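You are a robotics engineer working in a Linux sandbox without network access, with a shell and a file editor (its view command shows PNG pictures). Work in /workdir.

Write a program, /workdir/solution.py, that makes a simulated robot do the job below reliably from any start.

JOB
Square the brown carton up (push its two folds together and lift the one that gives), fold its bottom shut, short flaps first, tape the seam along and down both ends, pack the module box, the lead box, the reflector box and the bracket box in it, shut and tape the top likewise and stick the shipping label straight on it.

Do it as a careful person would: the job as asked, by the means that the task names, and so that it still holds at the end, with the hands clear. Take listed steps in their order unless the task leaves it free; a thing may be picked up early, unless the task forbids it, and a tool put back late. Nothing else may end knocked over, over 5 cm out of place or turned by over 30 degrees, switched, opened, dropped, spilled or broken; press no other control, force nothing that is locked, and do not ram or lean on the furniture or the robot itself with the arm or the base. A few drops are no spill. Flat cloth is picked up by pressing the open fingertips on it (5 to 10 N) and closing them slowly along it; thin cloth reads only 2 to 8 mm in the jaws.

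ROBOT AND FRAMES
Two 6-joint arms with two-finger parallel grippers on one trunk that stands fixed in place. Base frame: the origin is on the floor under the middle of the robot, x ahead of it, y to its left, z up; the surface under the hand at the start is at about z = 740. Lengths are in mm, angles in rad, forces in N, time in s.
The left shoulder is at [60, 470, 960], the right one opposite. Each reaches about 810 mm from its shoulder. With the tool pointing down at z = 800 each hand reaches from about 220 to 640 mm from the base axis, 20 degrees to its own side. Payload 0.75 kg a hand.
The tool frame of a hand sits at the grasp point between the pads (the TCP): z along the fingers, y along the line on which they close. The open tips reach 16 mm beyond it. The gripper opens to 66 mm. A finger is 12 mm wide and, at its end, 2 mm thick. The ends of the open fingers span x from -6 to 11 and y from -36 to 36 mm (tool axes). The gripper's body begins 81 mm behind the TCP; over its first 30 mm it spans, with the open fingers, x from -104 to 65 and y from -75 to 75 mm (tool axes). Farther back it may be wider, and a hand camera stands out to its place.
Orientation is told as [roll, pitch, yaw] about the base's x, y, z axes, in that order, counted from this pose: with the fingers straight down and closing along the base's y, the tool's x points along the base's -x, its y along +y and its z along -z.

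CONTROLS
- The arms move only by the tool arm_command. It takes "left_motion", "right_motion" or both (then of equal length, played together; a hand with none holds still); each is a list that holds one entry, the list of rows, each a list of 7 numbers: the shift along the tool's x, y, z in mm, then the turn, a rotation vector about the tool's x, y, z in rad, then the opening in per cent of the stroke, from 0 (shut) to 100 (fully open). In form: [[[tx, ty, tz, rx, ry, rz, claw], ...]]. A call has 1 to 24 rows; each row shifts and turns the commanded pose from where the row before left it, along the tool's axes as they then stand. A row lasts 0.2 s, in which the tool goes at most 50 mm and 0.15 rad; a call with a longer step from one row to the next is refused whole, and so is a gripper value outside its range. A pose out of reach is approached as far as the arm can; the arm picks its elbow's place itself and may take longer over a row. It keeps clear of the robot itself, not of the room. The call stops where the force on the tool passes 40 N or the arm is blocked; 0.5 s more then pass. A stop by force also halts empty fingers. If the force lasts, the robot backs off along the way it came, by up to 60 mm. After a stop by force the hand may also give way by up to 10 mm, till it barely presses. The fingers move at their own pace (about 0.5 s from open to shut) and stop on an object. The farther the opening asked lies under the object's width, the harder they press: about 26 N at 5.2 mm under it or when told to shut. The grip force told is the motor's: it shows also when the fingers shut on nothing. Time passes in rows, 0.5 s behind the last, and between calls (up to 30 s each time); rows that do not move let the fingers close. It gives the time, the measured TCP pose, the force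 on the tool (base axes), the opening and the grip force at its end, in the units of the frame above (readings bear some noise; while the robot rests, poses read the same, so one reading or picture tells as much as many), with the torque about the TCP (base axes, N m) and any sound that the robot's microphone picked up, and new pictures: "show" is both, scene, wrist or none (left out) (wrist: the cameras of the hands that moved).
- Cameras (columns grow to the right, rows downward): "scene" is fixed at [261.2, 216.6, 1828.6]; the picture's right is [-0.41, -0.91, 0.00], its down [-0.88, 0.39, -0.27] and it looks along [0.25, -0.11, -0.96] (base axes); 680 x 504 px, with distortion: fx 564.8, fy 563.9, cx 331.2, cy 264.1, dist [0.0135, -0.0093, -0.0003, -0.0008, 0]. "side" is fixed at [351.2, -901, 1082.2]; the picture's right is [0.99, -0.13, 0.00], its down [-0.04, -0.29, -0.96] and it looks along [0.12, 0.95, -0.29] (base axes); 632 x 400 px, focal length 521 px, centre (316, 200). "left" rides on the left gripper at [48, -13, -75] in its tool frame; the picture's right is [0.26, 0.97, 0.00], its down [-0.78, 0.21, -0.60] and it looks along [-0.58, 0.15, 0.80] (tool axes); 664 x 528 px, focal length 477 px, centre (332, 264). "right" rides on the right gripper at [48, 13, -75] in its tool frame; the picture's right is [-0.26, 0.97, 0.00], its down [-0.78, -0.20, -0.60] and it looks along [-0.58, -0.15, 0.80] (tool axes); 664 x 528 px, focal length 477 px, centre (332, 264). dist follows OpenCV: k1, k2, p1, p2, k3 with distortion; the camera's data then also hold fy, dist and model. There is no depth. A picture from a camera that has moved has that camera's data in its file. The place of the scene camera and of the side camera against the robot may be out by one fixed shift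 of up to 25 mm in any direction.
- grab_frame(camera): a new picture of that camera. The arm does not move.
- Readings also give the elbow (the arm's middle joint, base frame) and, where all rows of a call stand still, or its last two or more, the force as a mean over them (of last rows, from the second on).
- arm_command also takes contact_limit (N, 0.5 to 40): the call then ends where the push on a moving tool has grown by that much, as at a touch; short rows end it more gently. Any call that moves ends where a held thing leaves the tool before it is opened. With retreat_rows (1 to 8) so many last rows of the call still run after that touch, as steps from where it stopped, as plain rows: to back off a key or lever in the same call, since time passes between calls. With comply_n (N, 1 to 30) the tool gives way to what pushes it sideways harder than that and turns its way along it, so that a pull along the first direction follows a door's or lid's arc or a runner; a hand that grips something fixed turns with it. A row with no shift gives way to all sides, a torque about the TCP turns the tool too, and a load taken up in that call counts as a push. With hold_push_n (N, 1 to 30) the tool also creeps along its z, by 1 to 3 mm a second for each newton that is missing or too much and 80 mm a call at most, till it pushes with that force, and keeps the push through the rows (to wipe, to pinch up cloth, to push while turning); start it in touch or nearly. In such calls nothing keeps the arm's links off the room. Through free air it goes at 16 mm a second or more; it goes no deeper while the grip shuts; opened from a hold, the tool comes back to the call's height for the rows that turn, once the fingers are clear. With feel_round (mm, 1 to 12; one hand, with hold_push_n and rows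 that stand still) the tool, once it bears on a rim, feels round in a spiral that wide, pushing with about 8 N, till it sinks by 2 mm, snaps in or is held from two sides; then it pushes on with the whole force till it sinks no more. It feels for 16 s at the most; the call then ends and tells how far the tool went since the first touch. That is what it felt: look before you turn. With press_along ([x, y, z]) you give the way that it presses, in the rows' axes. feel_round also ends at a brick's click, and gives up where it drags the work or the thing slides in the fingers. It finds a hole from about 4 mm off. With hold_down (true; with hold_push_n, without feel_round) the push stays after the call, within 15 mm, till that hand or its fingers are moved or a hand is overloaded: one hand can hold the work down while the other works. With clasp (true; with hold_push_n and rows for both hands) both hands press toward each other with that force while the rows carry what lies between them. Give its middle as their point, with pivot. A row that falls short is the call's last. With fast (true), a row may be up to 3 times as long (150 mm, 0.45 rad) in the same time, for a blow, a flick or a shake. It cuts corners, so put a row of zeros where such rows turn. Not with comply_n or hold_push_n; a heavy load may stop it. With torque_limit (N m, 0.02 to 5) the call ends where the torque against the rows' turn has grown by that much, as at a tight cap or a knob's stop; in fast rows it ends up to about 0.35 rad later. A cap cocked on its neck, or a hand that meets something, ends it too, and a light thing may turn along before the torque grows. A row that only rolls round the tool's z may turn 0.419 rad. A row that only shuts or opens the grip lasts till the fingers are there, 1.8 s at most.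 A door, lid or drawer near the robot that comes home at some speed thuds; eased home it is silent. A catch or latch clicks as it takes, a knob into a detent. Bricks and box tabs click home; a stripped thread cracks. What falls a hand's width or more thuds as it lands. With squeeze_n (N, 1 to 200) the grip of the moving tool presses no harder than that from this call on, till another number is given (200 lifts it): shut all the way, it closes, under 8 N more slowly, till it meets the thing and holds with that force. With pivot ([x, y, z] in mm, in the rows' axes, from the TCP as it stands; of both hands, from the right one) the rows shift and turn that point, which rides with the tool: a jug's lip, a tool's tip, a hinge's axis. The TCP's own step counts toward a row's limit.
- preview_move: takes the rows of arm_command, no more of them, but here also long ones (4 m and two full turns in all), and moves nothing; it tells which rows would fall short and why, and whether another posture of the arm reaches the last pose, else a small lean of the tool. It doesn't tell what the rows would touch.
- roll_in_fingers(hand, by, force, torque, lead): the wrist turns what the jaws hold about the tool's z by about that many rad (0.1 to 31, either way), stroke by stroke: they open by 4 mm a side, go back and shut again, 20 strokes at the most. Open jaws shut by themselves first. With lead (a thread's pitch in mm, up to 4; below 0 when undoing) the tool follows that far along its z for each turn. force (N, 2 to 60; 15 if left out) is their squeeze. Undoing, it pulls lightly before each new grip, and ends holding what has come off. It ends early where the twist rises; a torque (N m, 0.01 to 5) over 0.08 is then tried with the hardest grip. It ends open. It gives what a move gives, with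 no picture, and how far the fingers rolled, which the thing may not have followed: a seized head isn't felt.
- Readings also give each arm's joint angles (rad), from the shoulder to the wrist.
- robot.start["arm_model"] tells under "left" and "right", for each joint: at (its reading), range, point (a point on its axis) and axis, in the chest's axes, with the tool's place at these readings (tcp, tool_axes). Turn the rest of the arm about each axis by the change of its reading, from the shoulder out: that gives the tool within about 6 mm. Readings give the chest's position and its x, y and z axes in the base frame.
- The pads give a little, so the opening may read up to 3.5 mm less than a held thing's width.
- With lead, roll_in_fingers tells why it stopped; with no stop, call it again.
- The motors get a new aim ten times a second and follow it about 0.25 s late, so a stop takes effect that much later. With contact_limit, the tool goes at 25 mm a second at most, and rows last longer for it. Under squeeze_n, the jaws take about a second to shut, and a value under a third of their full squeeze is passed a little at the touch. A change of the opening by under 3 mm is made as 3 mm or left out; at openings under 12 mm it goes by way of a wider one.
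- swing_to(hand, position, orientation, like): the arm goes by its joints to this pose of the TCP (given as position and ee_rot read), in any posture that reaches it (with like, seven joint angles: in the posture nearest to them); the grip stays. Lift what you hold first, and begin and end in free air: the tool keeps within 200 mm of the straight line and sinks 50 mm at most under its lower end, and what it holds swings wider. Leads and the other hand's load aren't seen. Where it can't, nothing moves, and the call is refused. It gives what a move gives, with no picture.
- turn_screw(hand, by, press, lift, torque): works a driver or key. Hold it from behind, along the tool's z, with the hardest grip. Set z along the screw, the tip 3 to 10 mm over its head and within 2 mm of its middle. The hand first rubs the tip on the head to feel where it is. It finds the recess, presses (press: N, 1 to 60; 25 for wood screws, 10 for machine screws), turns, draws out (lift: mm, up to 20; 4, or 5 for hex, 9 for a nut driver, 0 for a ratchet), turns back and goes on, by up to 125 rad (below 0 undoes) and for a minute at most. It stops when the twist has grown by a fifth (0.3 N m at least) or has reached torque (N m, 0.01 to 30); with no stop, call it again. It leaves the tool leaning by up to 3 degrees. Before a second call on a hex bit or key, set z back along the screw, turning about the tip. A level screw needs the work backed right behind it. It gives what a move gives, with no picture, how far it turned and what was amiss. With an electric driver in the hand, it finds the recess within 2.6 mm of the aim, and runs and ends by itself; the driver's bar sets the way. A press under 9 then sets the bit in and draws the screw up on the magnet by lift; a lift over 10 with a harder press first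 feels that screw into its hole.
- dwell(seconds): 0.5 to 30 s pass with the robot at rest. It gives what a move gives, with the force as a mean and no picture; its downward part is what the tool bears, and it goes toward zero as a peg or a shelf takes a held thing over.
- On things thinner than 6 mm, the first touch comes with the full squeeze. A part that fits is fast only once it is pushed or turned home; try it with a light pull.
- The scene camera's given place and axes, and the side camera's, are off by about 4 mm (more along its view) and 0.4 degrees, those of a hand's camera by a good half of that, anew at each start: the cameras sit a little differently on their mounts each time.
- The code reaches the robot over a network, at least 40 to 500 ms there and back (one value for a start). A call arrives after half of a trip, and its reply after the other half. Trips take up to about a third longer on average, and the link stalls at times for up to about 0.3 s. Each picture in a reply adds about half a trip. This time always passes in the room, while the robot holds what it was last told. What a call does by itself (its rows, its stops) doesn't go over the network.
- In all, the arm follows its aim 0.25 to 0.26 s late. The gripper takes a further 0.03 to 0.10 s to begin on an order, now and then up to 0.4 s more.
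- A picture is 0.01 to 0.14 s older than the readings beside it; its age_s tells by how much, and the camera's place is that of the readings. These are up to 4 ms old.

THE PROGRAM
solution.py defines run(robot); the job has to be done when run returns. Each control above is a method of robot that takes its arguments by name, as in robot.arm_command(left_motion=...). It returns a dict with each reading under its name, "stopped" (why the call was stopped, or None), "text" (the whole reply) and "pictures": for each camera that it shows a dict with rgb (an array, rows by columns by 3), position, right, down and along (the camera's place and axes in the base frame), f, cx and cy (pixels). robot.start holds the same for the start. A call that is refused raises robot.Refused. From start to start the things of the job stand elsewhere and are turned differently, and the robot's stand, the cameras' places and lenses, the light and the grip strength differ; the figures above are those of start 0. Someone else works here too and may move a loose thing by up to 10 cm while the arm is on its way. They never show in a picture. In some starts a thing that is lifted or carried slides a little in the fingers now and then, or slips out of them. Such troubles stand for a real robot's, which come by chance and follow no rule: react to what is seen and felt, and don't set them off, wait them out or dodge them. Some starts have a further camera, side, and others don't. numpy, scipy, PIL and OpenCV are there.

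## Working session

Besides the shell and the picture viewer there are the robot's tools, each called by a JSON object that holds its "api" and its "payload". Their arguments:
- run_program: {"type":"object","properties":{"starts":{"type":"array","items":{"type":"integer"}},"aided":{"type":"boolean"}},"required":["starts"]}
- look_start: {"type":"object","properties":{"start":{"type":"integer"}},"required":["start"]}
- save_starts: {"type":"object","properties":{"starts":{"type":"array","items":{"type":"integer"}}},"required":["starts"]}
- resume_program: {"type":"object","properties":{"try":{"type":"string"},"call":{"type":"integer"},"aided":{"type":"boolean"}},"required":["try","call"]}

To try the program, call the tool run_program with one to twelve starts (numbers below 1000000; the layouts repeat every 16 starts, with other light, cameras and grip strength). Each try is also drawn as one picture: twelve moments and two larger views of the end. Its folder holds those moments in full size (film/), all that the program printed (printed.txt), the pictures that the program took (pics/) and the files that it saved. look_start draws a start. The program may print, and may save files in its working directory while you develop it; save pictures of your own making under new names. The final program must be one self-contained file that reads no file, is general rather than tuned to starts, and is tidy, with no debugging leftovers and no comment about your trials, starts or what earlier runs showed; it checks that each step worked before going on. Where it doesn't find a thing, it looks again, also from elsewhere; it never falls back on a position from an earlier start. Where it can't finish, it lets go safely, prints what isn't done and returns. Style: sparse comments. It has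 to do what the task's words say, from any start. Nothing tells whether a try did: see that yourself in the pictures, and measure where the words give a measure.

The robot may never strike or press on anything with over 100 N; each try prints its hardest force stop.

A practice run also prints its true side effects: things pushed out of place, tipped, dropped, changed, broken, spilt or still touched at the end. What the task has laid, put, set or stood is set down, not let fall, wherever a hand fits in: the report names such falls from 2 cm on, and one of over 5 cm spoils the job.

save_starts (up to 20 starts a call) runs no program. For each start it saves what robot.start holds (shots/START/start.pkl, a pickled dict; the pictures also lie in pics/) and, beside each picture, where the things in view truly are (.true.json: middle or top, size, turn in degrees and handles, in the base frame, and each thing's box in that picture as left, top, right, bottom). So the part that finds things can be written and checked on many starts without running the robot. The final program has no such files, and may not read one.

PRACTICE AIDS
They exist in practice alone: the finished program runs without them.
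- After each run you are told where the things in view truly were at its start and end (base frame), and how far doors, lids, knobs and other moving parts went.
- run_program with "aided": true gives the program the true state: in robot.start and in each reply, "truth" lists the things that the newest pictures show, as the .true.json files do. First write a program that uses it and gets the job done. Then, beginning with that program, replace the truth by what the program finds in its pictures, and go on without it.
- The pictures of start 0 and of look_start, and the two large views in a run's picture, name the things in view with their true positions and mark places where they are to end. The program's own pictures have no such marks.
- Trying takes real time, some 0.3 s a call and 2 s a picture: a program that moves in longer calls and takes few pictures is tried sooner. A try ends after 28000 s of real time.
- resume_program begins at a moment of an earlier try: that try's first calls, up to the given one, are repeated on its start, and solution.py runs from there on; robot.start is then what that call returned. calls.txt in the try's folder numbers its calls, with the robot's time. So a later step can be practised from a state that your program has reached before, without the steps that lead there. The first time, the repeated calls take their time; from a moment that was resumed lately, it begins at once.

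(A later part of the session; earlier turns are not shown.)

```bash
cd /workdir; cat src/a_core.py
```

```text
"""Squares up, tapes, packs, shuts and labels the shipping carton with two soft arms."""
import cv2
import numpy as np
from scipy.ndimage import gaussian_filter1d
from scipy.optimize import least_squares
from scipy.spatial.transform import Rotation

TABLE = 740.0
EX, EY, EZ = np.eye(3)
DOWN = np.diag([-1.0, 1.0, -1.0])
rad = np.radians


class Failed(Exception):
    """A step could not be done."""


# ---------------------------------------------------------------- geometry

def vec(*values):
    return np.array(values, float)


def unit(v):
    return np.asarray(v, float) / np.linalg.norm(v)


def wrap(angle, period=2 * np.pi):
    return (angle + period / 2) % period - period / 2


def rot_x(a):
    c, s = np.cos(a), np.sin(a)
    return np.array([[1, 0, 0], [0, c, -s], [0, s, c]])


def rot_y(a):
    c, s = np.cos(a), np.sin(a)
    return np.array([[c, 0, s], [0, 1, 0], [-s, 0, c]])


def rot_z(a):
    c, s = np.cos(a), np.sin(a)
    return np.array([[c, -s, 0], [s, c, 0], [0, 0, 1]])


def from_rotvec(v):
    return cv2.Rodrigues(np.array(v, float))[0]


def to_rotvec(R):
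    return Rotation.from_matrix(R).as_rotvec()


def pose(p=(0, 0, 0), R=np.eye(3)):
    T = np.eye(4)
    T[:3, :3], T[:3, 3] = R, p
    return T


def inv(T):
    return pose(-T[:3, :3].T @ T[:3, 3], T[:3, :3].T)


def apply(T, points):
    return np.asarray(points, float) @ T[:3, :3].T + T[:3, 3]


def shifted(T, d):
    return pose(T[:3, 3] + d, T[:3, :3])


def nudged(T, x):
    """T moved by x[:3] and turned about its own origin by x[3:], both in base axes."""
    return pose(T[:3, 3] + x[:3], from_rotvec(x[3:6]) @ T[:3, :3])


def planar(x, y, yaw, z=TABLE):
    return pose((x, y, z), rot_z(yaw))


def heading(T):
    return np.arctan2(T[1, 0], T[0, 0])


def blend(A, B, t):
    turn = to_rotvec(A[:3, :3].T @ B[:3, :3])
    return pose(A[:3, 3] + t * (B[:3, 3] - A[:3, 3]), A[:3, :3] @ from_rotvec(t * turn))


def apart(A, B):
    return np.linalg.norm(A[:3, 3] - B[:3, 3]), np.linalg.norm(to_rotvec(A[:3, :3].T @ B[:3, :3]))


def tool_axes(along, across):
    """Tool orientation with the fingers along `along`, closing as near along `across` as can be."""
    z = unit(along)
    x = unit(np.cross(across, z))
    return np.column_stack([x, np.cross(z, x), z])


def line(A, B, step=20.0, turn=0.09):
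    """Poses from A (left out) to B."""
    d, a = apart(A, B)
    n = max(1, int(np.ceil(max(d / step, a / turn))))
    return [blend(A, B, (k + 1) / n) for k in range(n)]


def through(poses, step=20.0, turn=0.09):
    return [T for A, B in zip(poses, poses[1:]) for T in line(A, B, step, turn)]


# ---------------------------------------------------------------- arms

UPPER, FORE, HAND, CRANK = 305.9, 300.0, 199.7, 0.1974
LOW = vec(-3.054, -1.815, 0.035, -3.054, -1.832, -3.054)
HIGH = vec(3.054, 1.221, 3.106, 3.054, 2.199, 3.054)
STROKE = 66.0
# mass (kg) of upper arm, forearm, wrist and hand
MASSES = (0.8, 0.85, 0.15, 0.75)
# joint stiffness in N m per rad
STIFFNESS = vec(155, 210, 300, 80, 120, 30)


def margin(q):
    return min((q - LOW).min(), (HIGH - q).min())


class Arm:
    """Kinematics of one arm, its calibration, and what it was last told."""

    def __init__(self, name, start):
        self.name = name
        self.side = 1 if name == "left" else -1
        model = start["arm_model"][name]
        self.shoulder = vec(*model["point"][1]) + start["chest position"]
        self.calibrate(np.zeros(18))
        self.read(start)
        self.q = np.delete(model["at"], 2)
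        self.aim, self.way, self.trim = self.q.copy(), np.zeros(6), np.zeros(6)
        self.told = self.forward(self.q)
        self.claw = 100.0
        self.mount = inv(self.told) @ camera_pose(start["pictures"][name])

    def calibrate(self, x):
        """x: joint zeros, shift and turn of the arm's foot, shift and turn of its camera."""
        self.zero = x[:6]
        self.foot = pose(self.shoulder + x[6:9], from_rotvec(x[9:12])) @ pose(-self.shoulder)
        self.lens = pose(x[12:15], from_rotvec(x[15:18]))

    def read(self, reply):
        self.q = np.delete(reply[self.name + "_joint angles"], 2)
        self.width = reply[self.name + "_gripper_width"]

    def links(self, q):
        """Joint axes, elbow, wrist and tool orientation of the nominal arm."""
        m = -self.side
        A = rot_z(m * q[0])
        B = A @ rot_y(q[1] + q[2])
        C = B @ rot_z(m * q[3])
        R = C @ rot_y(q[4]) @ rot_z(m * q[5])
        elbow = self.shoulder + UPPER * (A @ rot_y(q[1] + CRANK))[:, 2]
        axes = np.array([m * EZ, A[:, 1], A[:, 1], m * B[:, 2], C[:, 1], m * R[:, 2]])
        return axes, elbow, elbow + FORE * B[:, 2], R

    def forward(self, q):
        _, _, wrist, R = self.links(q)
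        return pose(wrist + HAND * R[:, 2], R)

    def backward(self, T):
        m = -self.side
        d = T[:3, 3] - HAND * T[:3, 2] - self.shoulder
        c = (d @ d - UPPER ** 2 - FORE ** 2) / (2 * UPPER * FORE)
        if abs(c) > 1:
            return []
        bend = np.arccos(c)
        lean = np.arctan2(np.hypot(d[0], d[1]), d[2]) - np.arctan2(FORE * np.sin(bend), UPPER + FORE * c)
        yaw = np.arctan2(d[1], d[0])
        M = (rot_z(yaw) @ rot_y(lean + bend)).T @ T[:3, :3]
        return [vec(m * yaw, lean - CRANK, bend + CRANK, m * np.arctan2(s * M[1, 2], s * M[0, 2]),
                    s * np.arccos(np.clip(M[2, 2], -1, 1)), m * np.arctan2(s * M[2, 1], -s * M[2, 0]))
                for s in (1, -1)]

    def place(self, q=None):
        """True pose of the tool at these joint readings."""
        return self.foot @ self.forward((self.q if q is None else q) + self.zero)

    def goal(self):
        return self.place(self.aim)

    def postures(self, T):
        return [q - self.zero for q in self.backward(inv(self.foot) @ T)]

    def solve(self, T, near):
        """The joint readings for a true pose that go on from `near`; None if out of reach."""
        found = [near + wrap(q - near) for q in self.postures(T)]
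        return min(found, key=lambda q: np.abs(q - near).sum()) if found else None

    def torque(self, q, force, point, first=5):
        """Joint torques (N m) from a force at a point carried by joint `first`."""
        axes, elbow, wrist, _ = self.links(q)
        centres = np.array([self.shoulder, self.shoulder, elbow, wrist, wrist, wrist])
        t = (axes * np.cross(point - centres, force)).sum(1) / 1000
        t[first + 1:] = 0
        return t

    def lag(self, q, way):
        """How far each joint rests from its command, by gravity and by friction against `way`."""
        _, elbow, wrist, R = self.links(q)
        centres = (0.3 * self.shoulder + 0.7 * elbow, 0.4 * elbow + 0.6 * wrist,
                   wrist + 40 * R[:, 2], wrist + R @ (-12, 0, 100))
        t = sum(self.torque(q, -9.81 * m * EZ, c, j) for m, c, j in zip(MASSES, centres, (1, 2, 4, 5)))
        sag = vec(0, 0.3 + 0.13 * t[1], 0.25, 0.55 * t[3], 0.5 * t[4], 0)
        return rad(sag - way * vec(0.17, 0.3 + 0.1 * t[1], 0.65, 0.2, 0.25, 0.2))

    def command_for(self, q, load=()):
        """Takes q as the next aim and gives the pose to tell; load lists (force, point in the tool)."""
        self.way = np.clip(self.way + (q - self.aim) / rad(0.25), -1, 1)
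        self.aim = q
        T = self.forward(q)
        bend = sum(self.torque(q, f, apply(T, p)) for f, p in load) / STIFFNESS
        told = q - self.lag(q, self.way) - bend + self.trim
        return np.clip(told, LOW + vec(0, 0, CRANK + 0.03, 0, 0, 0), HIGH)


def camera_pose(picture):
    return pose(picture["position"], Rotation.from_matrix(
        np.column_stack([picture["right"], picture["down"], picture["along"]])).as_matrix())


class Rig:
    """Moves the arms along true poses and takes calibrated pictures."""

    def __init__(self, robot):
        self.robot = robot
        self.left, self.right = Arm("left", robot.start), Arm("right", robot.start)
        self.arms = (self.left, self.right)
        self.loads = {arm.name: () for arm in self.arms}
        self.scene_error = np.zeros(6)
        self.white = {}

    def call(self, name, **arguments):
        reply = getattr(self.robot, name)(**arguments)
        if "left_position" in reply:
            for arm in self.arms:
                arm.read(reply)
        return reply

    def swing(self, arm, q):
        """A move through free air to these joint readings."""
        before = arm.aim, arm.way, arm.trim
        arm.trim = np.zeros(6)
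        told = arm.command_for(q, self.loads[arm.name])
        T = arm.forward(told)
        try:
            reply = self.call("swing_to", hand=arm.name, position=T[:3, 3].tolist(),
                              orientation=Rotation.from_matrix(T[:3, :3] @ DOWN).as_euler("xyz").tolist(),
                              like=np.insert(told, 2, 0).tolist())
        except self.robot.Refused:
            arm.aim, arm.way, arm.trim = before
            return False
        arm.told = T
        if reply["stopped"]:
            self.resume(arm)
        return not reply["stopped"]

    def resume(self, arm):
        """After a stop, the command lies where the tool has got to."""
        arm.aim, arm.way, arm.trim = arm.q.copy(), np.zeros(6), np.zeros(6)
        arm.told = arm.forward(arm.q)

    def play(self, paths, claws=None, loads=None, **options):
        """Plays true poses, a row each, on one arm or both. claws and loads go by arm and row."""
        n = max(len(path) for path in paths.values())
        told = {}
        for arm, path in paths.items():
            qs = [arm.aim]
            for T in list(path) + [path[-1]] * (n - len(path)):
                q = arm.solve(T, qs[-1])
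                if q is None or margin(q) < -0.03:
                    raise Failed(f"the {arm.name} hand cannot reach {T[:3, 3].round()}")
                qs.append(q)
            told[arm] = qs[1:]
        for arm, qs in told.items():
            extra = (loads or {}).get(arm, [()] * n)
            told[arm] = [arm.forward(arm.command_for(q, tuple(self.loads[arm.name]) + tuple(e)))
                         for q, e in zip(qs, extra)]
        rows = {arm: [] for arm in paths}
        for k in range(n):
            steps = [apart(arm.told, told[arm][k]) for arm in paths]
            parts = max(1, int(np.ceil(max(max(d / 48, a / 0.145) for d, a in steps))))
            for arm in paths:
                begin = arm.told
                if claws and arm in claws:
                    arm.claw = float(claws[arm][min(k, len(claws[arm]) - 1)])
                for j in range(parts):
                    T = blend(begin, told[arm][k], (j + 1) / parts)
                    D = inv(arm.told) @ T
                    rows[arm].append([*D[:3, 3].tolist(), *to_rotvec(D[:3, :3]).tolist(), arm.claw])
                    arm.told = T
        total = len(next(iter(rows.values())))
        size = int(np.ceil(total / np.ceil(total / 24)))
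        for k in range(0, total, size):
            reply = self.call("arm_command", **{arm.name + "_motion": [r[k:k + size]] for arm, r in rows.items()},
                              **options)
            if reply["stopped"]:
                print("stopped:", reply["stopped"])
                for arm in paths:
                    self.resume(arm)
                return False
        return True

    def move(self, arm, *poses, step=25.0, turn=0.1, claw=None):
        path = through([arm.goal(), *poses], step, turn)
        return self.play({arm: path}, None if claw is None else {arm: [claw]})

    def grip(self, arm, opening, **options):
        """Opens or shuts the fingers to so many mm and gives the width they come to."""
        arm.claw = float(np.clip(100 * opening / STROKE, 0, 100))
        self.call("arm_command", **{arm.name + "_motion": [[[0, 0, 0, 0, 0, 0, arm.claw]] * 3]}, **options)
        return arm.width

    def settle(self, *arms, within=1.5, rounds=3):
        """Trims the commands till the free arms rest on their aims."""
        for _ in range(rounds):
            off = [arm for arm in arms if apart(arm.place(), arm.goal())[0] > within]
            if not off:
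                break
            for arm in off:
                error = arm.aim - arm.q
                arm.trim = arm.trim + np.clip(error, -0.06, 0.06) * (error * arm.way > -rad(0.02))
                arm.way = np.where(error * arm.way > -rad(0.02), arm.way,
                                   np.clip(arm.way + error / rad(0.25), -1, 1))
            self.play({arm: [arm.goal()] for arm in off})

    def look(self, arm=None):
        """A picture from an arm's camera or, with no arm, from the scene camera."""
        name = arm.name if arm else "scene"
        picture = self.call("grab_frame", camera=name)["pictures"][name]
        view = View(picture, self.white.get(name))
        if arm:
            view.q = arm.solve(arm.foot @ view.T @ inv(arm.mount), arm.q + arm.zero - arm.zero)
            view.q = arm.q if view.q is None else view.q + arm.zero
            view.T = arm.place(view.q) @ arm.lens @ arm.mount
        else:
            view.T = nudged(view.T, self.scene_error)
        return view
```

```bash
cd /workdir; cat src/b_vision.py src/c_calib.py
```

```text
# ---------------------------------------------------------------- pictures

class View:
    """A picture with its camera."""

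    def __init__(self, picture, white=None):
        self.rgb = np.asarray(picture["rgb"], np.float32) * (np.float32(1) if white is None else np.float32(white))
        self.T = camera_pose(picture)
        self.focal = vec(picture["f"], picture.get("fy", picture["f"]))
        self.centre = vec(picture["cx"], picture["cy"])
        self.dist = picture.get("dist")
        self.q = None

    def project(self, points, T=None):
        Q = apply(inv(self.T if T is None else T), points)
        u = Q[..., :2] / np.maximum(Q[..., 2:], 1.0)
        if self.dist is not None:
            k1, k2, p1, p2, k3 = self.dist
            x, y = u[..., :1], u[..., 1:]
            r = np.minimum(x * x + y * y, 1.5)
            u = u * (1 + r * (k1 + r * (k2 + r * k3))) + np.concatenate(
                [2 * p1 * x * y + p2 * (r + 2 * x * x), p1 * (r + 2 * y * y) + 2 * p2 * x * y], -1)
        return u * self.focal + self.centre

    def rays(self, pixels):
        u = (np.asarray(pixels, float) - self.centre) / self.focal
        if self.dist is not None:
            u = cv2.undistortPoints(u.reshape(-1, 1, 2), np.eye(3), np.asarray(self.dist, float)).reshape(u.shape)
        return np.concatenate([u, np.ones_like(u[..., :1])], -1) @ self.T[:3, :3].T

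    def on_plane(self, pixels, z):
        d = self.rays(pixels)
        return self.T[:3, 3] + d * (z - self.T[2, 3]) / d[..., 2:]

    def sample(self, image, pixels, outside=0):
        g = np.clip(pixels, -9, 9000).astype(np.float32)
        return cv2.remap(image, g[..., 0], g[..., 1], cv2.INTER_LINEAR, borderValue=outside)

    def flatten(self, frame, xs, ys, image=None):
        """The picture as it falls on the frame's xy plane; rows go with xs, columns with ys."""
        X, Y = np.meshgrid(xs, ys, indexing="ij")
        return self.sample(self.rgb if image is None else image,
                           self.project(apply(frame, np.stack([X, Y, 0 * X], -1))))

    def warmth(self):
        return (self.rgb[..., 0] - self.rgb[..., 2]) / (self.rgb.sum(2) + 40)

    def brightness(self):
        return np.log(self.rgb.sum(2) + 30)

    def fingers(self):
        """Where the robot's own dark parts fill the picture."""
        dark = (self.rgb.sum(2) < 190) & (np.abs(self.warmth()) < 0.1)
        dark = cv2.morphologyEx(dark.astype(np.uint8), cv2.MORPH_OPEN, np.ones((15, 15)))
        return cv2.dilate(dark, np.ones((9, 9))).astype(np.float32)


def outline(segments, spacing):
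    """Points, directions and kinds along (from, to, kind) segments."""
    P, D, K = [], [], []
    for a, b, kind in segments:
        a, b = vec(*a), vec(*b)
        n = max(2, int(np.linalg.norm(b - a) / spacing) + 1)
        P.append(np.linspace(a, b, n))
        D += [unit(b - a)] * n
        K += [kind] * n
    return np.vstack(P), np.array(D), np.array(K)


def search(view, T, P, D, reach, score, hidden):
    """Seeks the best score across each point's line. Gives which were found, where, and the normals."""
    u = view.project(P, T)
    t = view.project(P + D, T) - u
    t /= np.linalg.norm(t, axis=1, keepdims=True) + 1e-9
    n = np.column_stack([t[:, 1], -t[:, 0]])
    s = np.arange(-reach - 8, reach + 9)
    grid = u[:, None] + n[:, None] * s[None, :, None]

    def profile(image, outside=0):
        return np.mean([view.sample(image, grid + k * t[:, None], outside) for k in (-3, -1.5, 0, 1.5, 3)], 0)

    value = score(profile)
    value[cv2.dilate((profile(hidden, 1) > 0).astype(np.uint8), np.ones((1, 5))) > 0] = 0
    value[:, :8] = value[:, -8:] = 0
    i = value.argmax(1).clip(1, len(s) - 2)
    a, b, c = (value[np.arange(len(P)), i + k] for k in (-1, 0, 1))
    offset = s[i] + 0.5 * (a - c) / (a - 2 * b + c - 1e-9)
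    return (b > 1) & (a > 0) & (c > 0), u + n * offset[:, None], n


# ---------------------------------------------------------------- calibration on the flat carton

LENGTH, WIDTH, HEIGHT, FLAP = 220.0, 150.0, 101.0, 76.0
RIM, CREASE = 0, 1


def flat_outline():
    """Rims and creases of the flat carton, from the middle of the wall that it lies on."""
    segments = []
    for s in (1, -1):
        for a, b, kind in [((126.5, -250, 11.5), (126.5, -50, 11.5), RIM), ((126.5, -30, 3), (126.5, 100, 3), RIM),
                           ((120, 107.3, 5), (58, 107.3, 5), RIM), ((58, -257, 11.5), (120, -257, 11.5), RIM),
                           ((42, 110, 6), (8, 110, 6), RIM), ((8, -260.4, 11.5), (42, -260.4, 11.5), RIM),
                           ((56, -40, 11), (116, -40, 11), CREASE), ((8, -40, 11), (40, -40, 11), CREASE),
                           ((50.5, -250, 12), (50.5, -50, 12), CREASE), ((47, -30, 11), (47, 100, 7), CREASE)]:
            a, b = vec(*a) * (s, 1, 1), vec(*b) * (s, 1, 1)
            segments.append((a, b, kind) if s > 0 else (b, a, kind))
    return outline(segments, 14)


FLAT = flat_outline()
FLAT_MIDDLE = vec(0, -75, 8)


def match_flat(view, frame, reaches):
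    """Fits the camera to the flat carton at `frame`. Gives the matched points and how well they fit."""
    P, D, kinds = apply(frame, FLAT[0]), FLAT[1] @ frame[:3, :3].T, FLAT[2]
    warmth, brightness, hidden = view.warmth(), view.brightness(), view.fingers()
    blur = np.clip(2.2 * view.focal[0] / np.linalg.norm(view.T[:3, 3] - frame[:3, 3]), 1.5, 3)

    def score(profile):
        rim = gaussian_filter1d(profile(warmth), 1.5, axis=1, order=1) / 0.02
        crease = gaussian_filter1d(profile(brightness), blur, axis=1, order=2) / 0.0008
        return np.where(kinds[:, None] == RIM, rim, crease)

    x = np.zeros(6)
    for reach in reaches:
        ok, found, n = search(view, nudged(view.T, x), P, D, reach, score, hidden)
        ok &= (kinds == RIM) | (reach < 20)
        if ok.sum() < 20:
            return None
        fit = least_squares(lambda v: np.r_[((view.project(P[ok], nudged(view.T, v)) - found[ok]) * n[ok]).sum(1),
                                            v[:3] / (30 if reach < 20 else 8), v[3:] * 10],
                            x, loss="soft_l1", f_scale=max(1, reach / 10))
        x = fit.x
    good = np.abs(fit.fun[:-6]) < 1.5
    if good.sum() < 70 or good.mean() < 0.75:
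        return None
    return FLAT[0][ok][good], found[ok][good], n[ok][good]


def spot_flat(view):
    """The flat carton's frame, roughly, from the scene camera."""
    cell = 4.0
    xs, ys = np.arange(60, 860, cell), np.arange(-560, 560, cell)
    rgb = view.flatten(pose((0, 0, TABLE + 8)), xs, ys)
    total = rgb.sum(2) + 1
    warm = (rgb[..., 0] - rgb[..., 2]) / total
    green = (rgb[..., 1] - rgb[..., 2]) / total
    card = ((warm > 0.11) & (warm < 0.36) & (green > 0.3 * warm) & (green < 0.75 * warm) & (total > 130))
    card = card.astype(np.float32)
    g = np.arange(-62, 63) * cell
    best = (0, None)
    for yaw in rad(np.arange(-44, 45, 2)):
        u = np.abs(g[:, None] * np.cos(yaw) + g[None] * np.sin(yaw))
        v = np.abs(-g[:, None] * np.sin(yaw) + g[None] * np.cos(yaw))
        inner = (u < 126) & (v < 185)
        kernel = (inner * 2.0 - ((u < 146) & (v < 205))).astype(np.float32) / inner.sum()
        match = cv2.filter2D(card, -1, kernel, borderType=cv2.BORDER_CONSTANT)
        i, j = np.unravel_index(match.argmax(), match.shape)
        if match[i, j] > best[0]:
            best = (match[i, j], planar(xs[i], ys[j], yaw) @ pose((0, -FLAT_MIDDLE[1], 0)))
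    return best[1] if best[0] > 0.55 else None


def aim_camera(arm, eye, target, spin):
    """The tool pose that puts the arm's camera at `eye`, looking at `target`."""
    along = unit(target - eye)
    right = unit(np.cross(vec(np.cos(spin), np.sin(spin), 0), along))
    return pose(eye, np.column_stack([right, np.cross(along, right), along])) @ inv(arm.mount)


def survey_postures(arm, frame, count):
    """Postures that show the flat carton and differ as much as they can."""
    rng = np.random.default_rng(1)
    middle = apply(frame, FLAT_MIDDLE)
    found = []
    for _ in range(4000):
        eye = middle + (rng.uniform(-170, 70), arm.side * rng.uniform(-100, 290), rng.uniform(220, 400))
        T = aim_camera(arm, eye, middle, rng.uniform(-np.pi, np.pi))
        if T[2, 3] < 900 or T[2, 2] > -0.45 or np.linalg.norm(eye - middle) < 310:
            continue
        body = apply(T, [(-104, 0, -110), (0, 0, -200), (0, 0, 0)])
        if body[:, 0].min() < 230 or body[:, 0].max() > middle[0] + 130:
            continue
        found += [q for q in arm.postures(T) if margin(q) > 0.2 and q[2] > 0.55 and abs(q[3]) < 1.45 and q[4] > 0.3]
    if len(found) < count:
        raise Failed("the carton lies out of the hands' sight")
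    found = np.array(found)
    scaled = (found - found.mean(0)) / found.std(0)
    chosen = [np.linalg.norm(scaled, axis=1).argmax()]
    while len(chosen) < count:
        chosen.append(np.linalg.norm(scaled[:, None] - scaled[chosen], axis=2).min(1).argmax())
    return sorted(found[chosen], key=lambda q: q[5])


def adjust(rig, scene, shots, frames):
    """Solves for both arms' errors, the scene camera's and the carton's frames from all matches."""
    arm_spread = np.r_[rad([1.2, 1, 1, 3, 3, 4]), [5] * 3, rad([0.6] * 3), [2] * 3, rad([0.3] * 3)]
    spread = np.r_[arm_spread, arm_spread, [14] * 3, rad([0.45] * 3), [300, 300, 1] * len(frames)]

    def unpack(v):
        x = v * spread
        for k, arm in enumerate(rig.arms):
            arm.calibrate(x[18 * k:18 * k + 18])
        return x[36:42], [nudged(F, np.r_[d[:2], 0, 0, 0, d[2]]) for F, d in zip(frames, x[42:].reshape(-1, 3))]

    def misses(v):
        error, placed = unpack(v)
        out = []
        for arm, view, k, (P, found, n) in shots:
            T = arm.place(view.q) @ arm.lens @ arm.mount if arm else nudged(scene, error)
            out.append(((view.project(apply(placed[k], P), T) - found) * n).sum(1))
        return out

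    v = least_squares(lambda v: np.concatenate([0.4 * m for m in misses(v)] + [v]), np.zeros(len(spread)),
                      loss="soft_l1", f_scale=1.0, max_nfev=25).x
    spreads = [float(np.sqrt(np.mean(m ** 2))) for m in misses(v)]
    rig.scene_error, placed = unpack(v)
    return placed, spreads


def park(rig, arm):
    T = pose((210, 660 * arm.side, 1080), DOWN)
    return rig.swing(arm, min(arm.postures(T), key=lambda q: abs(q[3])))


def calibrate(rig):
    """Calibrates arms and cameras on the flat carton and gives its frame."""
    for arm in rig.arms:
        park(rig, arm)
    view = rig.look()
    scene = view.T
    frame = spot_flat(view)
    shots = [(None, view, 0, match_flat(view, frame, (14, 8, 5, 4)))]
    for arm in rig.arms:
        for q in survey_postures(arm, frame, 8):
            if rig.swing(arm, q):
                rig.call("dwell", seconds=0.5)
                view = rig.look(arm)
                match = match_flat(view, frame, (80, 50, 30, 16, 8, 6))
                if match:
                    shots.append((arm, view, 0, match))
        park(rig, arm)
    (frame,), _ = adjust(rig, scene, shots, [frame])
    return frame
```

```bash
cd /workdir; cat src/d_room.py src/dev.py; cat tmp/e11.py; cat tmp/e9.py; cat tmp/dry.py; cat tmp/lib.py; cat build.sh
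```

```text
# ---------------------------------------------------------------- room to move

class Solid:
    """A box about the origin of T, its upright edges rounded off by `radius`."""

    def __init__(self, T, size, radius=0.0):
        self.T, self.size, self.radius = T, vec(*size), radius

    def distance(self, points):
        d = np.abs(apply(inv(self.T), points)) - self.size / 2
        flat = d[..., :2] + self.radius
        side = np.linalg.norm(np.maximum(flat, 0), axis=-1) + np.minimum(flat.max(-1), 0) - self.radius
        d = np.stack([side, d[..., 2]], -1)
        return np.linalg.norm(np.maximum(d, 0), axis=-1) + np.minimum(d.max(-1), 0)


def block(xs, ys, zs, spacing=22):
    axes = [np.linspace(a, b, 2 + int(abs(b - a) / spacing)) for a, b in (xs, ys, zs)]
    return np.stack(np.meshgrid(*axes), -1).reshape(-1, 3)


BODY = np.vstack([block((-21, 21), (-76, 76), (-98, -75)), block((24, 64), (-24, 24), (-92, -73)),
                  block((-108, -40), (-22, 22), (-136, -99)), block((-38, 30), (-25, 25), (-215, -110), 35)])
PLATE = Solid(pose((-20, 0, 808)), (400, 1300, 50))
TOP = Solid(pose((600, 0, TABLE - 50)), (1000, 3000, 100))
TIP = vec(3, 0, 16)


def finger_points(opening, beyond=0.0):
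    """Points on both fingers, leaving out the last `beyond` mm."""
    points = []
    for back in np.linspace(beyond, 66, 6):
        t = back / 66
        for x in (-3 - 23 * t, 3, 9 + 18 * t):
            for y in (opening / 2 + 8 * t, opening / 2 + 2.5 + 27 * t):
                points += [(x, y, 16 - back), (x, -y, 16 - back)]
    return np.array(points)


def room(poses, points, solids):
    """The least distance between the solids and these points of a tool at these poses."""
    P = np.vstack([apply(T, points) for T in poses])
    return min((solid.distance(P).min() for solid in solids), default=1e3)


def fingertip(frame, point, along, across, tip=TIP):
    """The tool pose that has its tip at a point of the frame."""
    R = tool_axes(along, across)
    return frame @ pose(vec(*point) - R @ tip, R)


def posture_for(arm, poses, near=None):
    """The posture at the first pose from which the arm passes through them all with most to spare."""
    best = (-1.0, None)
    for first in arm.postures(poses[0]):
        q, spare = first, 1.0
        for T in poses:
            last, q = q, arm.solve(T, q)
            if q is None:
                spare = -1.0
                break
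            spare = min(spare, margin(q), 0.6 * (q[2] - 0.33), 0.7 - np.abs(q - last).max(),
                        0.1 + abs(q[4]))
        if near is not None:
            spare -= 0.01 * np.abs(first - near).sum()
        if spare > best[0]:
            best = (spare, first)
    return best


def lean(azimuth, tilt):
    """A direction `tilt` degrees off straight down, toward `azimuth` degrees."""
    a, t = rad(azimuth), rad(tilt)
    return vec(np.sin(t) * np.cos(a), np.sin(t) * np.sin(a), -np.cos(t))


def choose(arm, options, points, solids, enough=20.0):
    """Of (cost, poses, tag) options, the one that the arm passes best: its tag and first posture."""
    ranked = []
    for cost, poses, tag in options:
        clear = min(room(poses, points, solids), room(poses, HAND_POINTS, [PLATE]) - 6)
        if clear > 0:
            ranked.append((cost + 2 * max(0.0, 1 - clear / enough) ** 2, poses, tag))
    best = None
    for cost, poses, tag in sorted(ranked, key=lambda option: option[0]):
        if best and cost > best[0]:
            break
        spare, q = posture_for(arm, poses[:1] + through(poses, 20, 0.15), arm.aim)
        cost += 3 * max(0.0, 1 - spare / 0.25) ** 2
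        if spare > -0.02 and (best is None or cost < best[0]):
            best = (cost, tag, q)
    if best is None:
        raise Failed(f"the {arm.name} hand finds no way to get there")
    return best[1:]


HAND_POINTS = np.vstack([BODY, finger_points(STROKE)])
ROLLER, BLADE, ROLL = vec(142, -50, 0), vec(130.5, -24.5, 0), vec(37, 9.5, 0)
HANDLE = vec(-88.5, -18, 0)


def gun_solids(T):
    return [Solid(T @ pose(ROLL), (106, 106, 58), 53), Solid(T @ pose(HANDLE), (130, 22, 34)),
            Solid(T @ pose(ROLLER), (24, 24, 54), 12), Solid(T @ pose((112, -22, 0), rot_z(-0.9)), (75, 28, 52))]


# ---- development harness
import os, pickle, time, json
np.set_printoptions(precision=1, suppress=True, linewidth=200)
class Counted:
    def __init__(self, robot):
        self._r = robot; self.n = 0; self.start = robot.start; self.Refused = robot.Refused; self.last = robot.start; self.truth = {}
    def __getattr__(self, name):
        f = getattr(self._r, name)
        def g(**k):
            r = f(**k); self.n += 1
            if 'time' in r: self.last = r
            extra = [l for l in r.get('text', '').split('\n') if l and not l.startswith(('time', 'left_', 'right_', 'chest', 'stopped', 'picture')) and 'joints allow' not in l and 'stops so far' not in l]
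            if extra and name != 'grab_frame': print(f'   #{self.n} {name}:', ' | '.join(extra)[:260])
            if r.get('pictures'):
                self.truth = {t['name'].replace('brown carton ', ''): t for t in r.get('truth', [])}
            return r
        return g
def _enc(o):
    if isinstance(o, (list, tuple)): return type(o)(_enc(v) for v in o)
    if isinstance(o, dict): return {k: _enc(v) for k, v in o.items()}
    return o
class _P(pickle.Pickler):
    def persistent_id(self, o):
        if isinstance(o, type) and globals().get(o.__name__) is o and o.__module__ == Counted.__module__: return 'cls:' + o.__name__
        if isinstance(o, Counted): return 'robot'
def checkpoint(job, name):
    robot = job.rig.robot
    _P(open(f'ck_{name}.pkl', 'wb')).dump((robot.n, job))
    print(f'== checkpoint {name}: call {robot.n} t {robot.last["time"]}')
def restore(robot, path):
    class U(pickle.Unpickler):
        def persistent_load(self, k): return robot if k == 'robot' else globals()[k[4:]]
    n, job = U(open('/workdir/runs/' + path, 'rb')).load()
    if robot is not None: robot.n = n
    return job
class Bag: pass
def keep(name, obj): _P(open(name + '.pkl', 'wb')).dump((0, obj))
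def best(arm, T, lim=0.05):
    qs = [q for q in arm.postures(T) if margin(q) > lim]
    return min(qs, key=lambda q: abs(q[3]) + 0.3 * abs(q[5])) if qs else None
def report(arm, tag=''):
    r = RIG.robot.last; P = arm.place(); G = arm.goal()
    print(f'{tag} [{RIG.robot.n}] {arm.name} at', P[:3, 3], 'err', P[:3, 3] - G[:3, 3], 'dq', np.degrees(arm.q - arm.aim), 'F', r[arm.name + '_contact_force'], 'w', arm.width)
def angles(tag=''):
    T = RIG.robot.truth
    print(tag, ' '.join(f"{''.join(w[0] for w in k.split())}={t['now']:.0f}" for k, t in sorted(T.items()) if 'now' in t), [(k, t['centre'], t['yaw'], t['tilt']) for k, t in T.items() if k in ('brown carton', 'red tape gun')])
def snap(*cams):
    tr = {}
    for c in cams or ('scene', 'side'):
        RIG.call('grab_frame', camera=c); tr.update(RIG.robot.truth)
    RIG.robot.truth = tr
def quiet_truth(): pass
TIP = vec(3, 0, 16)
def tip_pose(F, p, along, across, tip=TIP):
    R = tool_axes(along, across)
    return F @ pose(vec(*p) - R @ tip, R)
def true_solids(off, skip=()):
    out = []
    for k, t in RIG.robot.truth.items():
        if k in skip or 'size' not in t or 'centre' not in t or k == 'brown carton': continue
        T = pose(vec(*t['centre']) + off, rot_z(rad(t['yaw'])))
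        out += gun_solids(T) if 'gun' in k else [Solid(T, t['size'])]
    return out
def preview(arm, *poses):
    rows = []; told = arm.told; q = arm.aim
    for T in poses:
        q = arm.solve(T, q); N = arm.forward(q); D = inv(told) @ N; told = N
        rows.append([*D[:3, 3].tolist(), *to_rotvec(D[:3, :3]).tolist(), arm.claw])
    return RIG.robot._r.preview_move(**{arm.name + '_motion': [rows]})['text']
def stances(azs, tilts, rolls):
    for a in azs:
        for t in tilts:
            for r in rolls: yield lean(a, t), vec(np.cos(rad(r)), np.sin(rad(r)), 0)
def run(robot):
    global RIG
    robot = Counted(robot); job = restore(robot, '021_start13/ck_half.pkl'); RIG = rig = job.rig
    L, R = rig.left, rig.right; F = nudged(job.frame, vec(7, 0, 0, 0, 0, rad(-2)))
    rig.loads['left'] = (); rig.move(L, L.goal() @ pose((0, 0, -80)), step=10)
    def rt(psi, r, a, dy=0): return fingertip(F, (-40, -110 + dy - r * np.cos(rad(psi)), r * np.sin(rad(psi))), lean(90, a), (0, 1, 0), vec(3, -34, 16))
    rig.move(R, rt(9, 138, 50), step=5); snap('side'); angles('right lowered')
    def lt(x, z): return fingertip(F, (x, -15, z), lean(-22, 50), (0, 0, -1), vec(3, 2, 16))
    print(room([lt(-135, 12)], np.vstack([BODY, finger_points(0)]), [PLATE]), apply(inv(F) @ lt(-119, 3), BODY)[:, 0].max())
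    rig.grip(L, 0); rig.move(L, lt(-135, 60), lt(-133, 13)); rig.settle(L); snap('left'); rig.move(L, lt(-117, 13), lt(-117, 3), step=4)
    rig.loads['left'] = [(vec(0, 0, 14), TIP)]; rig.play({L: [L.goal()] * 2}); report(L); snap('left', 'side'); angles()
    def arc(p): return rt(p - 1, np.interp(p, [10, 60], [138, 134]), np.interp(p, [10, 40, 90, 130], [50, 62, 55, 25]))
    for a, b in [(10, 26), (26, 50), (50, 70), (70, 90)]:
        ps = np.arange(a + 2, b + .1, 2)
        rig.play({R: [arc(p) for p in ps]}); report(L); report(R); snap('side'); angles(str(b))
    checkpoint(job, 'sq')
    for a, b in [(90, 70), (70, 50), (50, 30), (30, 114), (114, 90), (90, 60)]:
        rig.play({R: [arc(p) for p in np.linspace(a, b, 2 + abs(a - b) // 4)[1:]]}); snap('side'); angles(f'to {b}')
def run(robot):
    global RIG
    robot = Counted(robot); job = restore(robot, '008_start13/ck_cal.pkl'); RIG = rig = job.rig
    L, R = rig.left, rig.right; F = job.frame
    def lt(x, z): return fingertip(F, (x, -15, z), lean(-38, 45), (0, 0, -1), vec(3, 34, 16))
    def rt(y, z, a): return fingertip(F, (-45, y, z), lean(90, a), (0, 1, 0), vec(3, -34, 16))
    print(choose(L, [(0, [lt(-134, 60), lt(-134, 6), lt(-120, 0)], 0)], HAND_POINTS, []))
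    print(rig.swing(L, posture_for(L, through([lt(-134, 61), lt(-134, 60), lt(-134, 6), lt(-120, 0)]), L.aim)[1]), rig.swing(R, best(R, rt(-268, 80, 40))))
    rig.play({L: through([L.goal(), lt(-135, 7)], 8), R: line(R.goal(), rt(-268, 8, 40))}); rig.settle(L, R, within=1); report(L); report(R)
    snap('left')
    rig.play({L: line(L.goal(), lt(-120, 7), 3)}); report(L); snap('left', 'side'); angles()
    rig.play({L: line(L.goal(), lt(-120, 3), 2)}); rig.loads['left'] = [(vec(0, 0, 14), vec(3, 34, 16))]; rig.play({L: [L.goal()] * 2}); report(L); snap('left', 'side'); angles()
    rig.play({R: through([R.goal(), rt(-268, 0, 40), rt(-248, 0, 40)], 4)}); report(R); snap('right', 'side'); angles()
    def arc(psi): return rt(-110 - 138 * np.cos(rad(psi)), 138 * np.sin(rad(psi)), np.interp(psi, [0, 15], [40, 55]))
    for a, b in [(0, 8), (8, 18)]:
        rig.play({R: [arc(p) for p in np.arange(a + 1, b + .1, 1)]}); report(L); report(R); snap('side', 'left'); angles()
    checkpoint(job, 'half')
# kinematic dry run of solution.py (no pictures): catches planning errors
import runpy, sys, os, pickle, numpy as np
os.chdir('/tmp')
G = runpy.run_path('/workdir/solution.py'); G = G['run'].__globals__
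class Fake:
    class Refused(Exception): pass
    def __init__(s): s.start = pickle.load(open('/workdir/shots/13/start.pkl', 'rb')); s.t = 0
    def reply(s, **k):
        r = dict(time=s.t, stopped=None, text='', pictures={}, truth=[])
        rig = G['RIG']
        for a in rig.arms:
            r[a.name + '_position'] = [0, 0, 0]; r[a.name + '_joint angles'] = np.insert(a.aim, 2, 0); r[a.name + '_gripper_width'] = max(a.claw * .66, float(os.environ.get('W', 0))); r[a.name + '_contact_force'] = r[a.name + '_ft_torque'] = [0, 0, 0]
        s.t += 1
        return r
    arm_command = swing_to = dwell = grab_frame = reply
G['checkpoint'] = lambda *a: None
G['keep'] = lambda *a: None
if len(sys.argv) < 2: G['report'] = G['angles'] = lambda *a: None
G['run'](Fake())
print('dry ok')
import glob
for _f in sorted(glob.glob('/workdir/src/[a-z]_*.py')) + ['/workdir/src/dev.py']: exec(compile(open(_f).read(), _f, 'exec'))
def bgr(a): return np.clip(a, 0, 255).astype(np.uint8)[..., ::-1].copy()
def show(ims, cols, sc=1):
    ims=[cv2.resize(i,None,fx=sc,fy=sc,interpolation=cv2.INTER_AREA) for i in ims]
    H=max(i.shape[0] for i in ims); W=max(i.shape[1] for i in ims)
    ims=[cv2.copyMakeBorder(i,0,H-i.shape[0],0,W-i.shape[1],0) for i in ims]
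    while len(ims)%cols: ims.append(np.zeros_like(ims[0]))
    cv2.imwrite('/workdir/tmp/m.png',np.vstack([np.hstack(ims[i:i+cols]) for i in range(0,len(ims),cols)]))
#!/bin/bash
# usage: build.sh [extra dev file]
cd /workdir; cat src/[a-z]_*.py > solution.py
if [ -n "$1" ]; then cat src/dev.py "$@" >> solution.py; fi
python3 -m py_compile solution.py
```

View /workdir/start0/pics/000_scene.png

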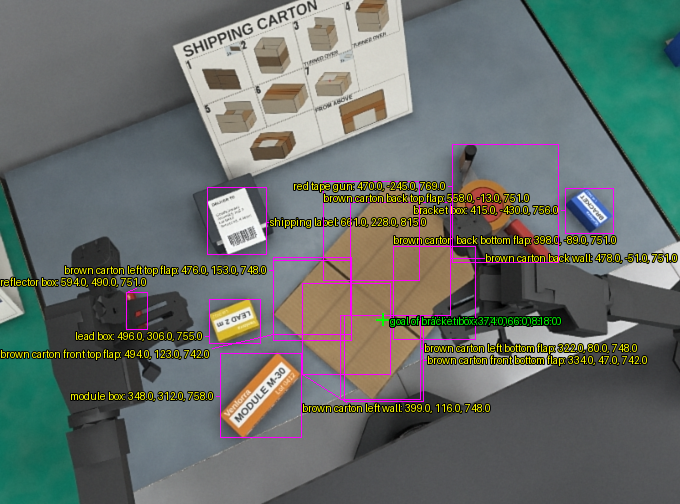

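```bash
cd /workdir; ls runs/021_start13 runs/021_start13/pics; cat runs/021_start13/printed.txt; cat tmp/m.py; python3 -c "
import json
for t in json.load(open('shots/13/pics/000_scene.true.json')): print(t)
" 2>&1 | cut -c1-330 | head -40
```

```text
runs/021_start13:
calls.txt
ck_half.pkl
film
film.png
pics
printed.txt
solution.py

runs/021_start13/pics:
074_left.json
074_left.png
076_left.json
076_left.png
077_side.json
077_side.png
081_left.json
081_left.png
082_side.json
082_side.png
084_right.json
084_right.png
085_side.json
085_side.png
088_side.json
088_side.png
089_left.json
089_left.png
091_side.json
091_side.png
092_left.json
092_left.png
(0, array([ 1.2,  0.4,  2. ,  1.5, -0.4,  0.4]))
True True
   #56 arm_command: left joints allow a turn about the tool's z of: [2.269, -1.047] | right joints allow a turn about the tool's z of: [3.665, -2.269]
   #57 arm_command: right joints allow a turn about the tool's z of: [3.665, -2.269]
   #58 arm_command: left joints allow a turn about the tool's z of: [1.92, -0.873] | right joints allow a turn about the tool's z of: [3.665, -2.269]
   #59 arm_command: left joints allow a turn about the tool's z of: [2.269, -0.873] | right joints allow a turn about the tool's z of: [3.665, -2.269]
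 [59] left at [300.2  35.3 782.8] err [-0.5 -1.4  0.4] dq [ 0.2  0.1 -0.1 -0.4 -0.3  0.4] F [-0.7, 1.7, 2.3] w 65.9
 [59] right at [ 382.2 -195.4  780.3] err [-0.3 -0.5 -1.8] dq [ 0.   0.2 -0.2 -0.5 -0.1  0.7] F [-2.8, -1.3, -3.1] w 65.9
   #61 arm_command: left joints allow a turn about the tool's z of: [3.142, -1.396]
 [61] left at [315.   35.6 782.3] err [-0.7 -1.1 -0.1] dq [ 0.   0.1  0.  -0.9  0.1  0.6] F [-3.8, 5.3, 4.0] w 65.9
 bbf=0 btf=0 bw=178 fbf=0 lbf=0 lw=2 rbf=-0 rw=2 [('brown carton', [432.0, 55.0, 742.0], -92.0, 0), ('red tape gun', [454.0, -310.0, 769.0], 0.0, 0)]
   #64 arm_command: left joints allow a turn about the tool's z of: [3.142, -1.396]
   #65 arm_command: left joints allow a turn about the tool's z of: [2.967, -1.396]
 [65] left at [314.7  35.2 777.9] err [-1.  -1.5 -0.4] dq [ 0.   0.1 -0.1 -0.5  0.3  0.7] F [-3.9, 4.3, 18.6] w 64.5
 bbf=0 btf=0 bw=178 fbf=-0 lbf=0 lw=2 rbf=-0 rw=2 [('brown carton', [432.0, 55.0, 742.0], -92.0, 0), ('red tape gun', [454.0, -310.0, 769.0], 0.0, 0)]
   #68 arm_command: right joints allow a turn about the tool's z of: [3.665, -2.269]
 [68] right at [ 389.5 -175.1  777.9] err [ 7.  -0.2  3.8] dq [-0.3 -0.3 -0.7 -0.6 -0.2  0.5] F [-5.5, -6.8, 3.0] w 65.9
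 bbf=0 btf=0 bw=174 fbf=-1 lbf=0 lw=6 rbf=-0 rtf=-0 rw=6 [('brown carton', [432.0, 55.0, 743.0], -92.0, 0)]
   #71 arm_command: right joints allow a turn about the tool's z of: [3.84, -2.094]
 [71] left at [315.4  36.  777. ] err [-0.3 -0.7 -1.4] dq [-0.1  0.2 -0.1 -0.6  0.3  1. ] F [-0.4, 2.7, 16.9] w 64.5
 [71] right at [ 384.4 -178.5  797.1] err [ 2.  -0.1  1.9] dq [-0.  -0.3 -0.2 -0.4 -0.2  0.2] F [5.6, 2.5, -5.7] w 65.9
 bbf=0 btf=0 bw=169 fbf=-1 lbf=0 lw=11 rbf=-0 rtf=-0 rw=11 [('brown carton', [432.0, 55.0, 743.0], -92.0, 0)]
   #74 arm_command: right joints allow a turn about the tool's z of: [3.84, -2.094]
 [74] left at [314.7  35.1 778. ] err [-1.  -1.6 -0.4] dq [ 0.   0.1 -0.1 -0.6  0.3  0.4] F [-6.3, 10.3, 25.3] w 64.5
 [74] right at [ 381.8 -180.1  816.9] err [-0.6 -2.6 -2.8] dq [-0.2  0.1  0.1 -0.6 -0.4 -0.2] F [5.3, 1.8, -10.8] w 65.9
 bbf=2 btf=0 bw=164 fbf=-1 lbf=0 lw=16 rbf=-1 rtf=-0 rw=16 [('brown carton', [432.0, 55.0, 750.0], -92.0, 3)]
== checkpoint half: call 76 t 93.1
import sys, cv2, numpy as np, glob
# usage: m.py cols scale files...
cols=int(sys.argv[1]); sc=float(sys.argv[2]); fs=sys.argv[3:]
ims=[]
for f in fs:
    crop=None
    if ':' in f: f,c=f.split(':'); crop=[int(v) for v in c.split(',')]
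    im=cv2.imread(f)
    if crop: im=im[crop[1]:crop[3],crop[0]:crop[2]]
    im=cv2.resize(im,None,fx=sc,fy=sc,interpolation=cv2.INTER_AREA if sc<1 else cv2.INTER_CUBIC)
    cv2.putText(im,f.split('/')[-1][:-4],(3,14),0,0.5,(0,255,255),1)
    ims.append(im)
H=max(i.shape[0] for i in ims); W=max(i.shape[1] for i in ims)
ims=[cv2.copyMakeBorder(i,0,H-i.shape[0],0,W-i.shape[1],0) for i in ims]
while len(ims)%cols: ims.append(np.zeros_like(ims[0]))
cv2.imwrite('/workdir/tmp/m.png',np.vstack([np.hstack(ims[i:i+cols]) for i in range(0,len(ims),cols)]))
time_s
things
```

```bash
cd /workdir; python3 tmp/m.py 2 1 runs/021_start13/pics/077_side.png runs/021_start13/pics/091_side.png runs/021_start13/pics/081_left.png runs/021_start13/pics/092_left.png; python3 -c "
import json
for t in json.load(open('shots/13/pics/000_scene.true.json'))['things']: print({k:v for k,v in t.items() if k!='box'})
" 2>&1 | cut -c1-330 | head -40
```

```text
{'name': 'brown carton', 'centre': [425.0, 55.0, 742.0], 'size': [220.0, 101.0, 4.0], 'yaw': -90.0, 'tilt': 0, 'foot_top_z': [740.0, 743.0]}
{'name': 'module box', 'centre': [305.0, 272.0, 758.0], 'size': [150.0, 58.0, 36.0], 'yaw': -105.0, 'tilt': 0, 'foot_top_z': [740.0, 776.0]}
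{'name': 'brown carton inside', 'top': [380.0, 55.0, 818.0], 'size': [208.0, 138.0], 'yaw': -90.0}
{'name': 'lead box', 'centre': [445.0, 244.0, 755.0], 'size': [80.0, 55.0, 30.0], 'yaw': 174.0, 'tilt': 0, 'foot_top_z': [740.0, 770.0]}
{'name': 'reflector box', 'centre': [401.0, 463.0, 751.0], 'size': [70.0, 52.0, 22.0], 'yaw': 10.0, 'tilt': 0, 'foot_top_z': [740.0, 762.0]}
{'name': 'bracket box', 'centre': [419.0, -461.0, 756.0], 'size': [76.0, 44.0, 32.0], 'yaw': 79.0, 'tilt': 0, 'foot_top_z': [740.0, 772.0]}
{'name': 'shipping label', 'centre': [555.0, 270.0, 815.0], 'size': [76.0, 114.0, 0.0], 'yaw': -90.0, 'tilt': 0, 'foot_top_z': [814.0, 816.0]}
{'name': 'brown carton back bottom flap', 'centre': [336.0, -95.0, 751.0], 'handles': [[306.0, -131.0, 751.0]], 'moves': 'turns', 'axis': [0.0, -1.0, 0.0], 'pivot': [374.0, -95.0, 751.0], 'now': 0.0, 'shut_open': [90.0, 0.0]}
{'name': 'brown carton front bottom flap', 'centre': [336.0, 55.0, 742.0], 'handles': [[306.0, 91.0, 742.0]], 'moves': 'turns', 'axis': [0.0, 1.0, 0.0], 'pivot': [374.0, 55.0, 742.0], 'now': 0.0, 'shut_open': [90.0, 0.0]}
{'name': 'brown carton right bottom flap', 'centre': [340.0, -130.0, 744.0], 'handles': [[310.0, -106.0, 744.0]], 'moves': 'turns', 'axis': [0.0, 1.0, -0.03], 'pivot': [378.0, -130.0, 744.0], 'now': -0.0, 'shut_open': [90.0, 0.0]}
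{'name': 'brown carton left bottom flap', 'centre': [340.0, 90.0, 748.0], 'handles': [[310.0, 66.0, 749.0]], 'moves': 'turns', 'axis': [0.0, -1.0, 0.03], 'pivot': [378.0, 90.0, 748.0], 'now': 0.0, 'shut_open': [90.0, 0.0]}
{'name': 'label feeder', 'centre': [581.0, 270.0, 777.0], 'size': [120.0, 118.0, 75.0], 'yaw': -90.0, 'tilt': 0, 'foot_top_z': [740.0, 815.0]}
{'name': 'brown carton back wall', 'centre': [425.0, -95.0, 751.0], 'moves': 'turns', 'axis': [-1.0, 0.0, 0.0], 'pivot': [425.0, -205.0, 749.0], 'now': 178.0, 'shut_open': [90.0, 0.0]}
{'name': 'brown carton right wall', 'centre': [425.0, -130.0, 744.0], 'moves': 'turns', 'axis': [-1.0, 0.0, 0.0], 'pivot': [425.0, -55.0, 743.0], 'now': 2.0, 'shut_open': [90.0, 0.0]}
{'name': 'brown carton left wall', 'centre': [425.0, 90.0, 748.0], 'moves': 'turns', 'axis': [-1.0, 0.0, 0.0], 'pivot': [425.0, 15.0, 749.0], 'now': 2.0, 'shut_open': [90.0, 0.0]}
{'name': 'brown carton back top flap', 'centre': [514.0, -95.0, 751.0], 'handles': [[544.0, -95.0, 751.0]], 'moves': 'turns', 'axis': [0.0, 1.0, 0.0], 'pivot': [476.0, -95.0, 751.0], 'now': 0.0, 'shut_open': [90.0, 0.0]}
```

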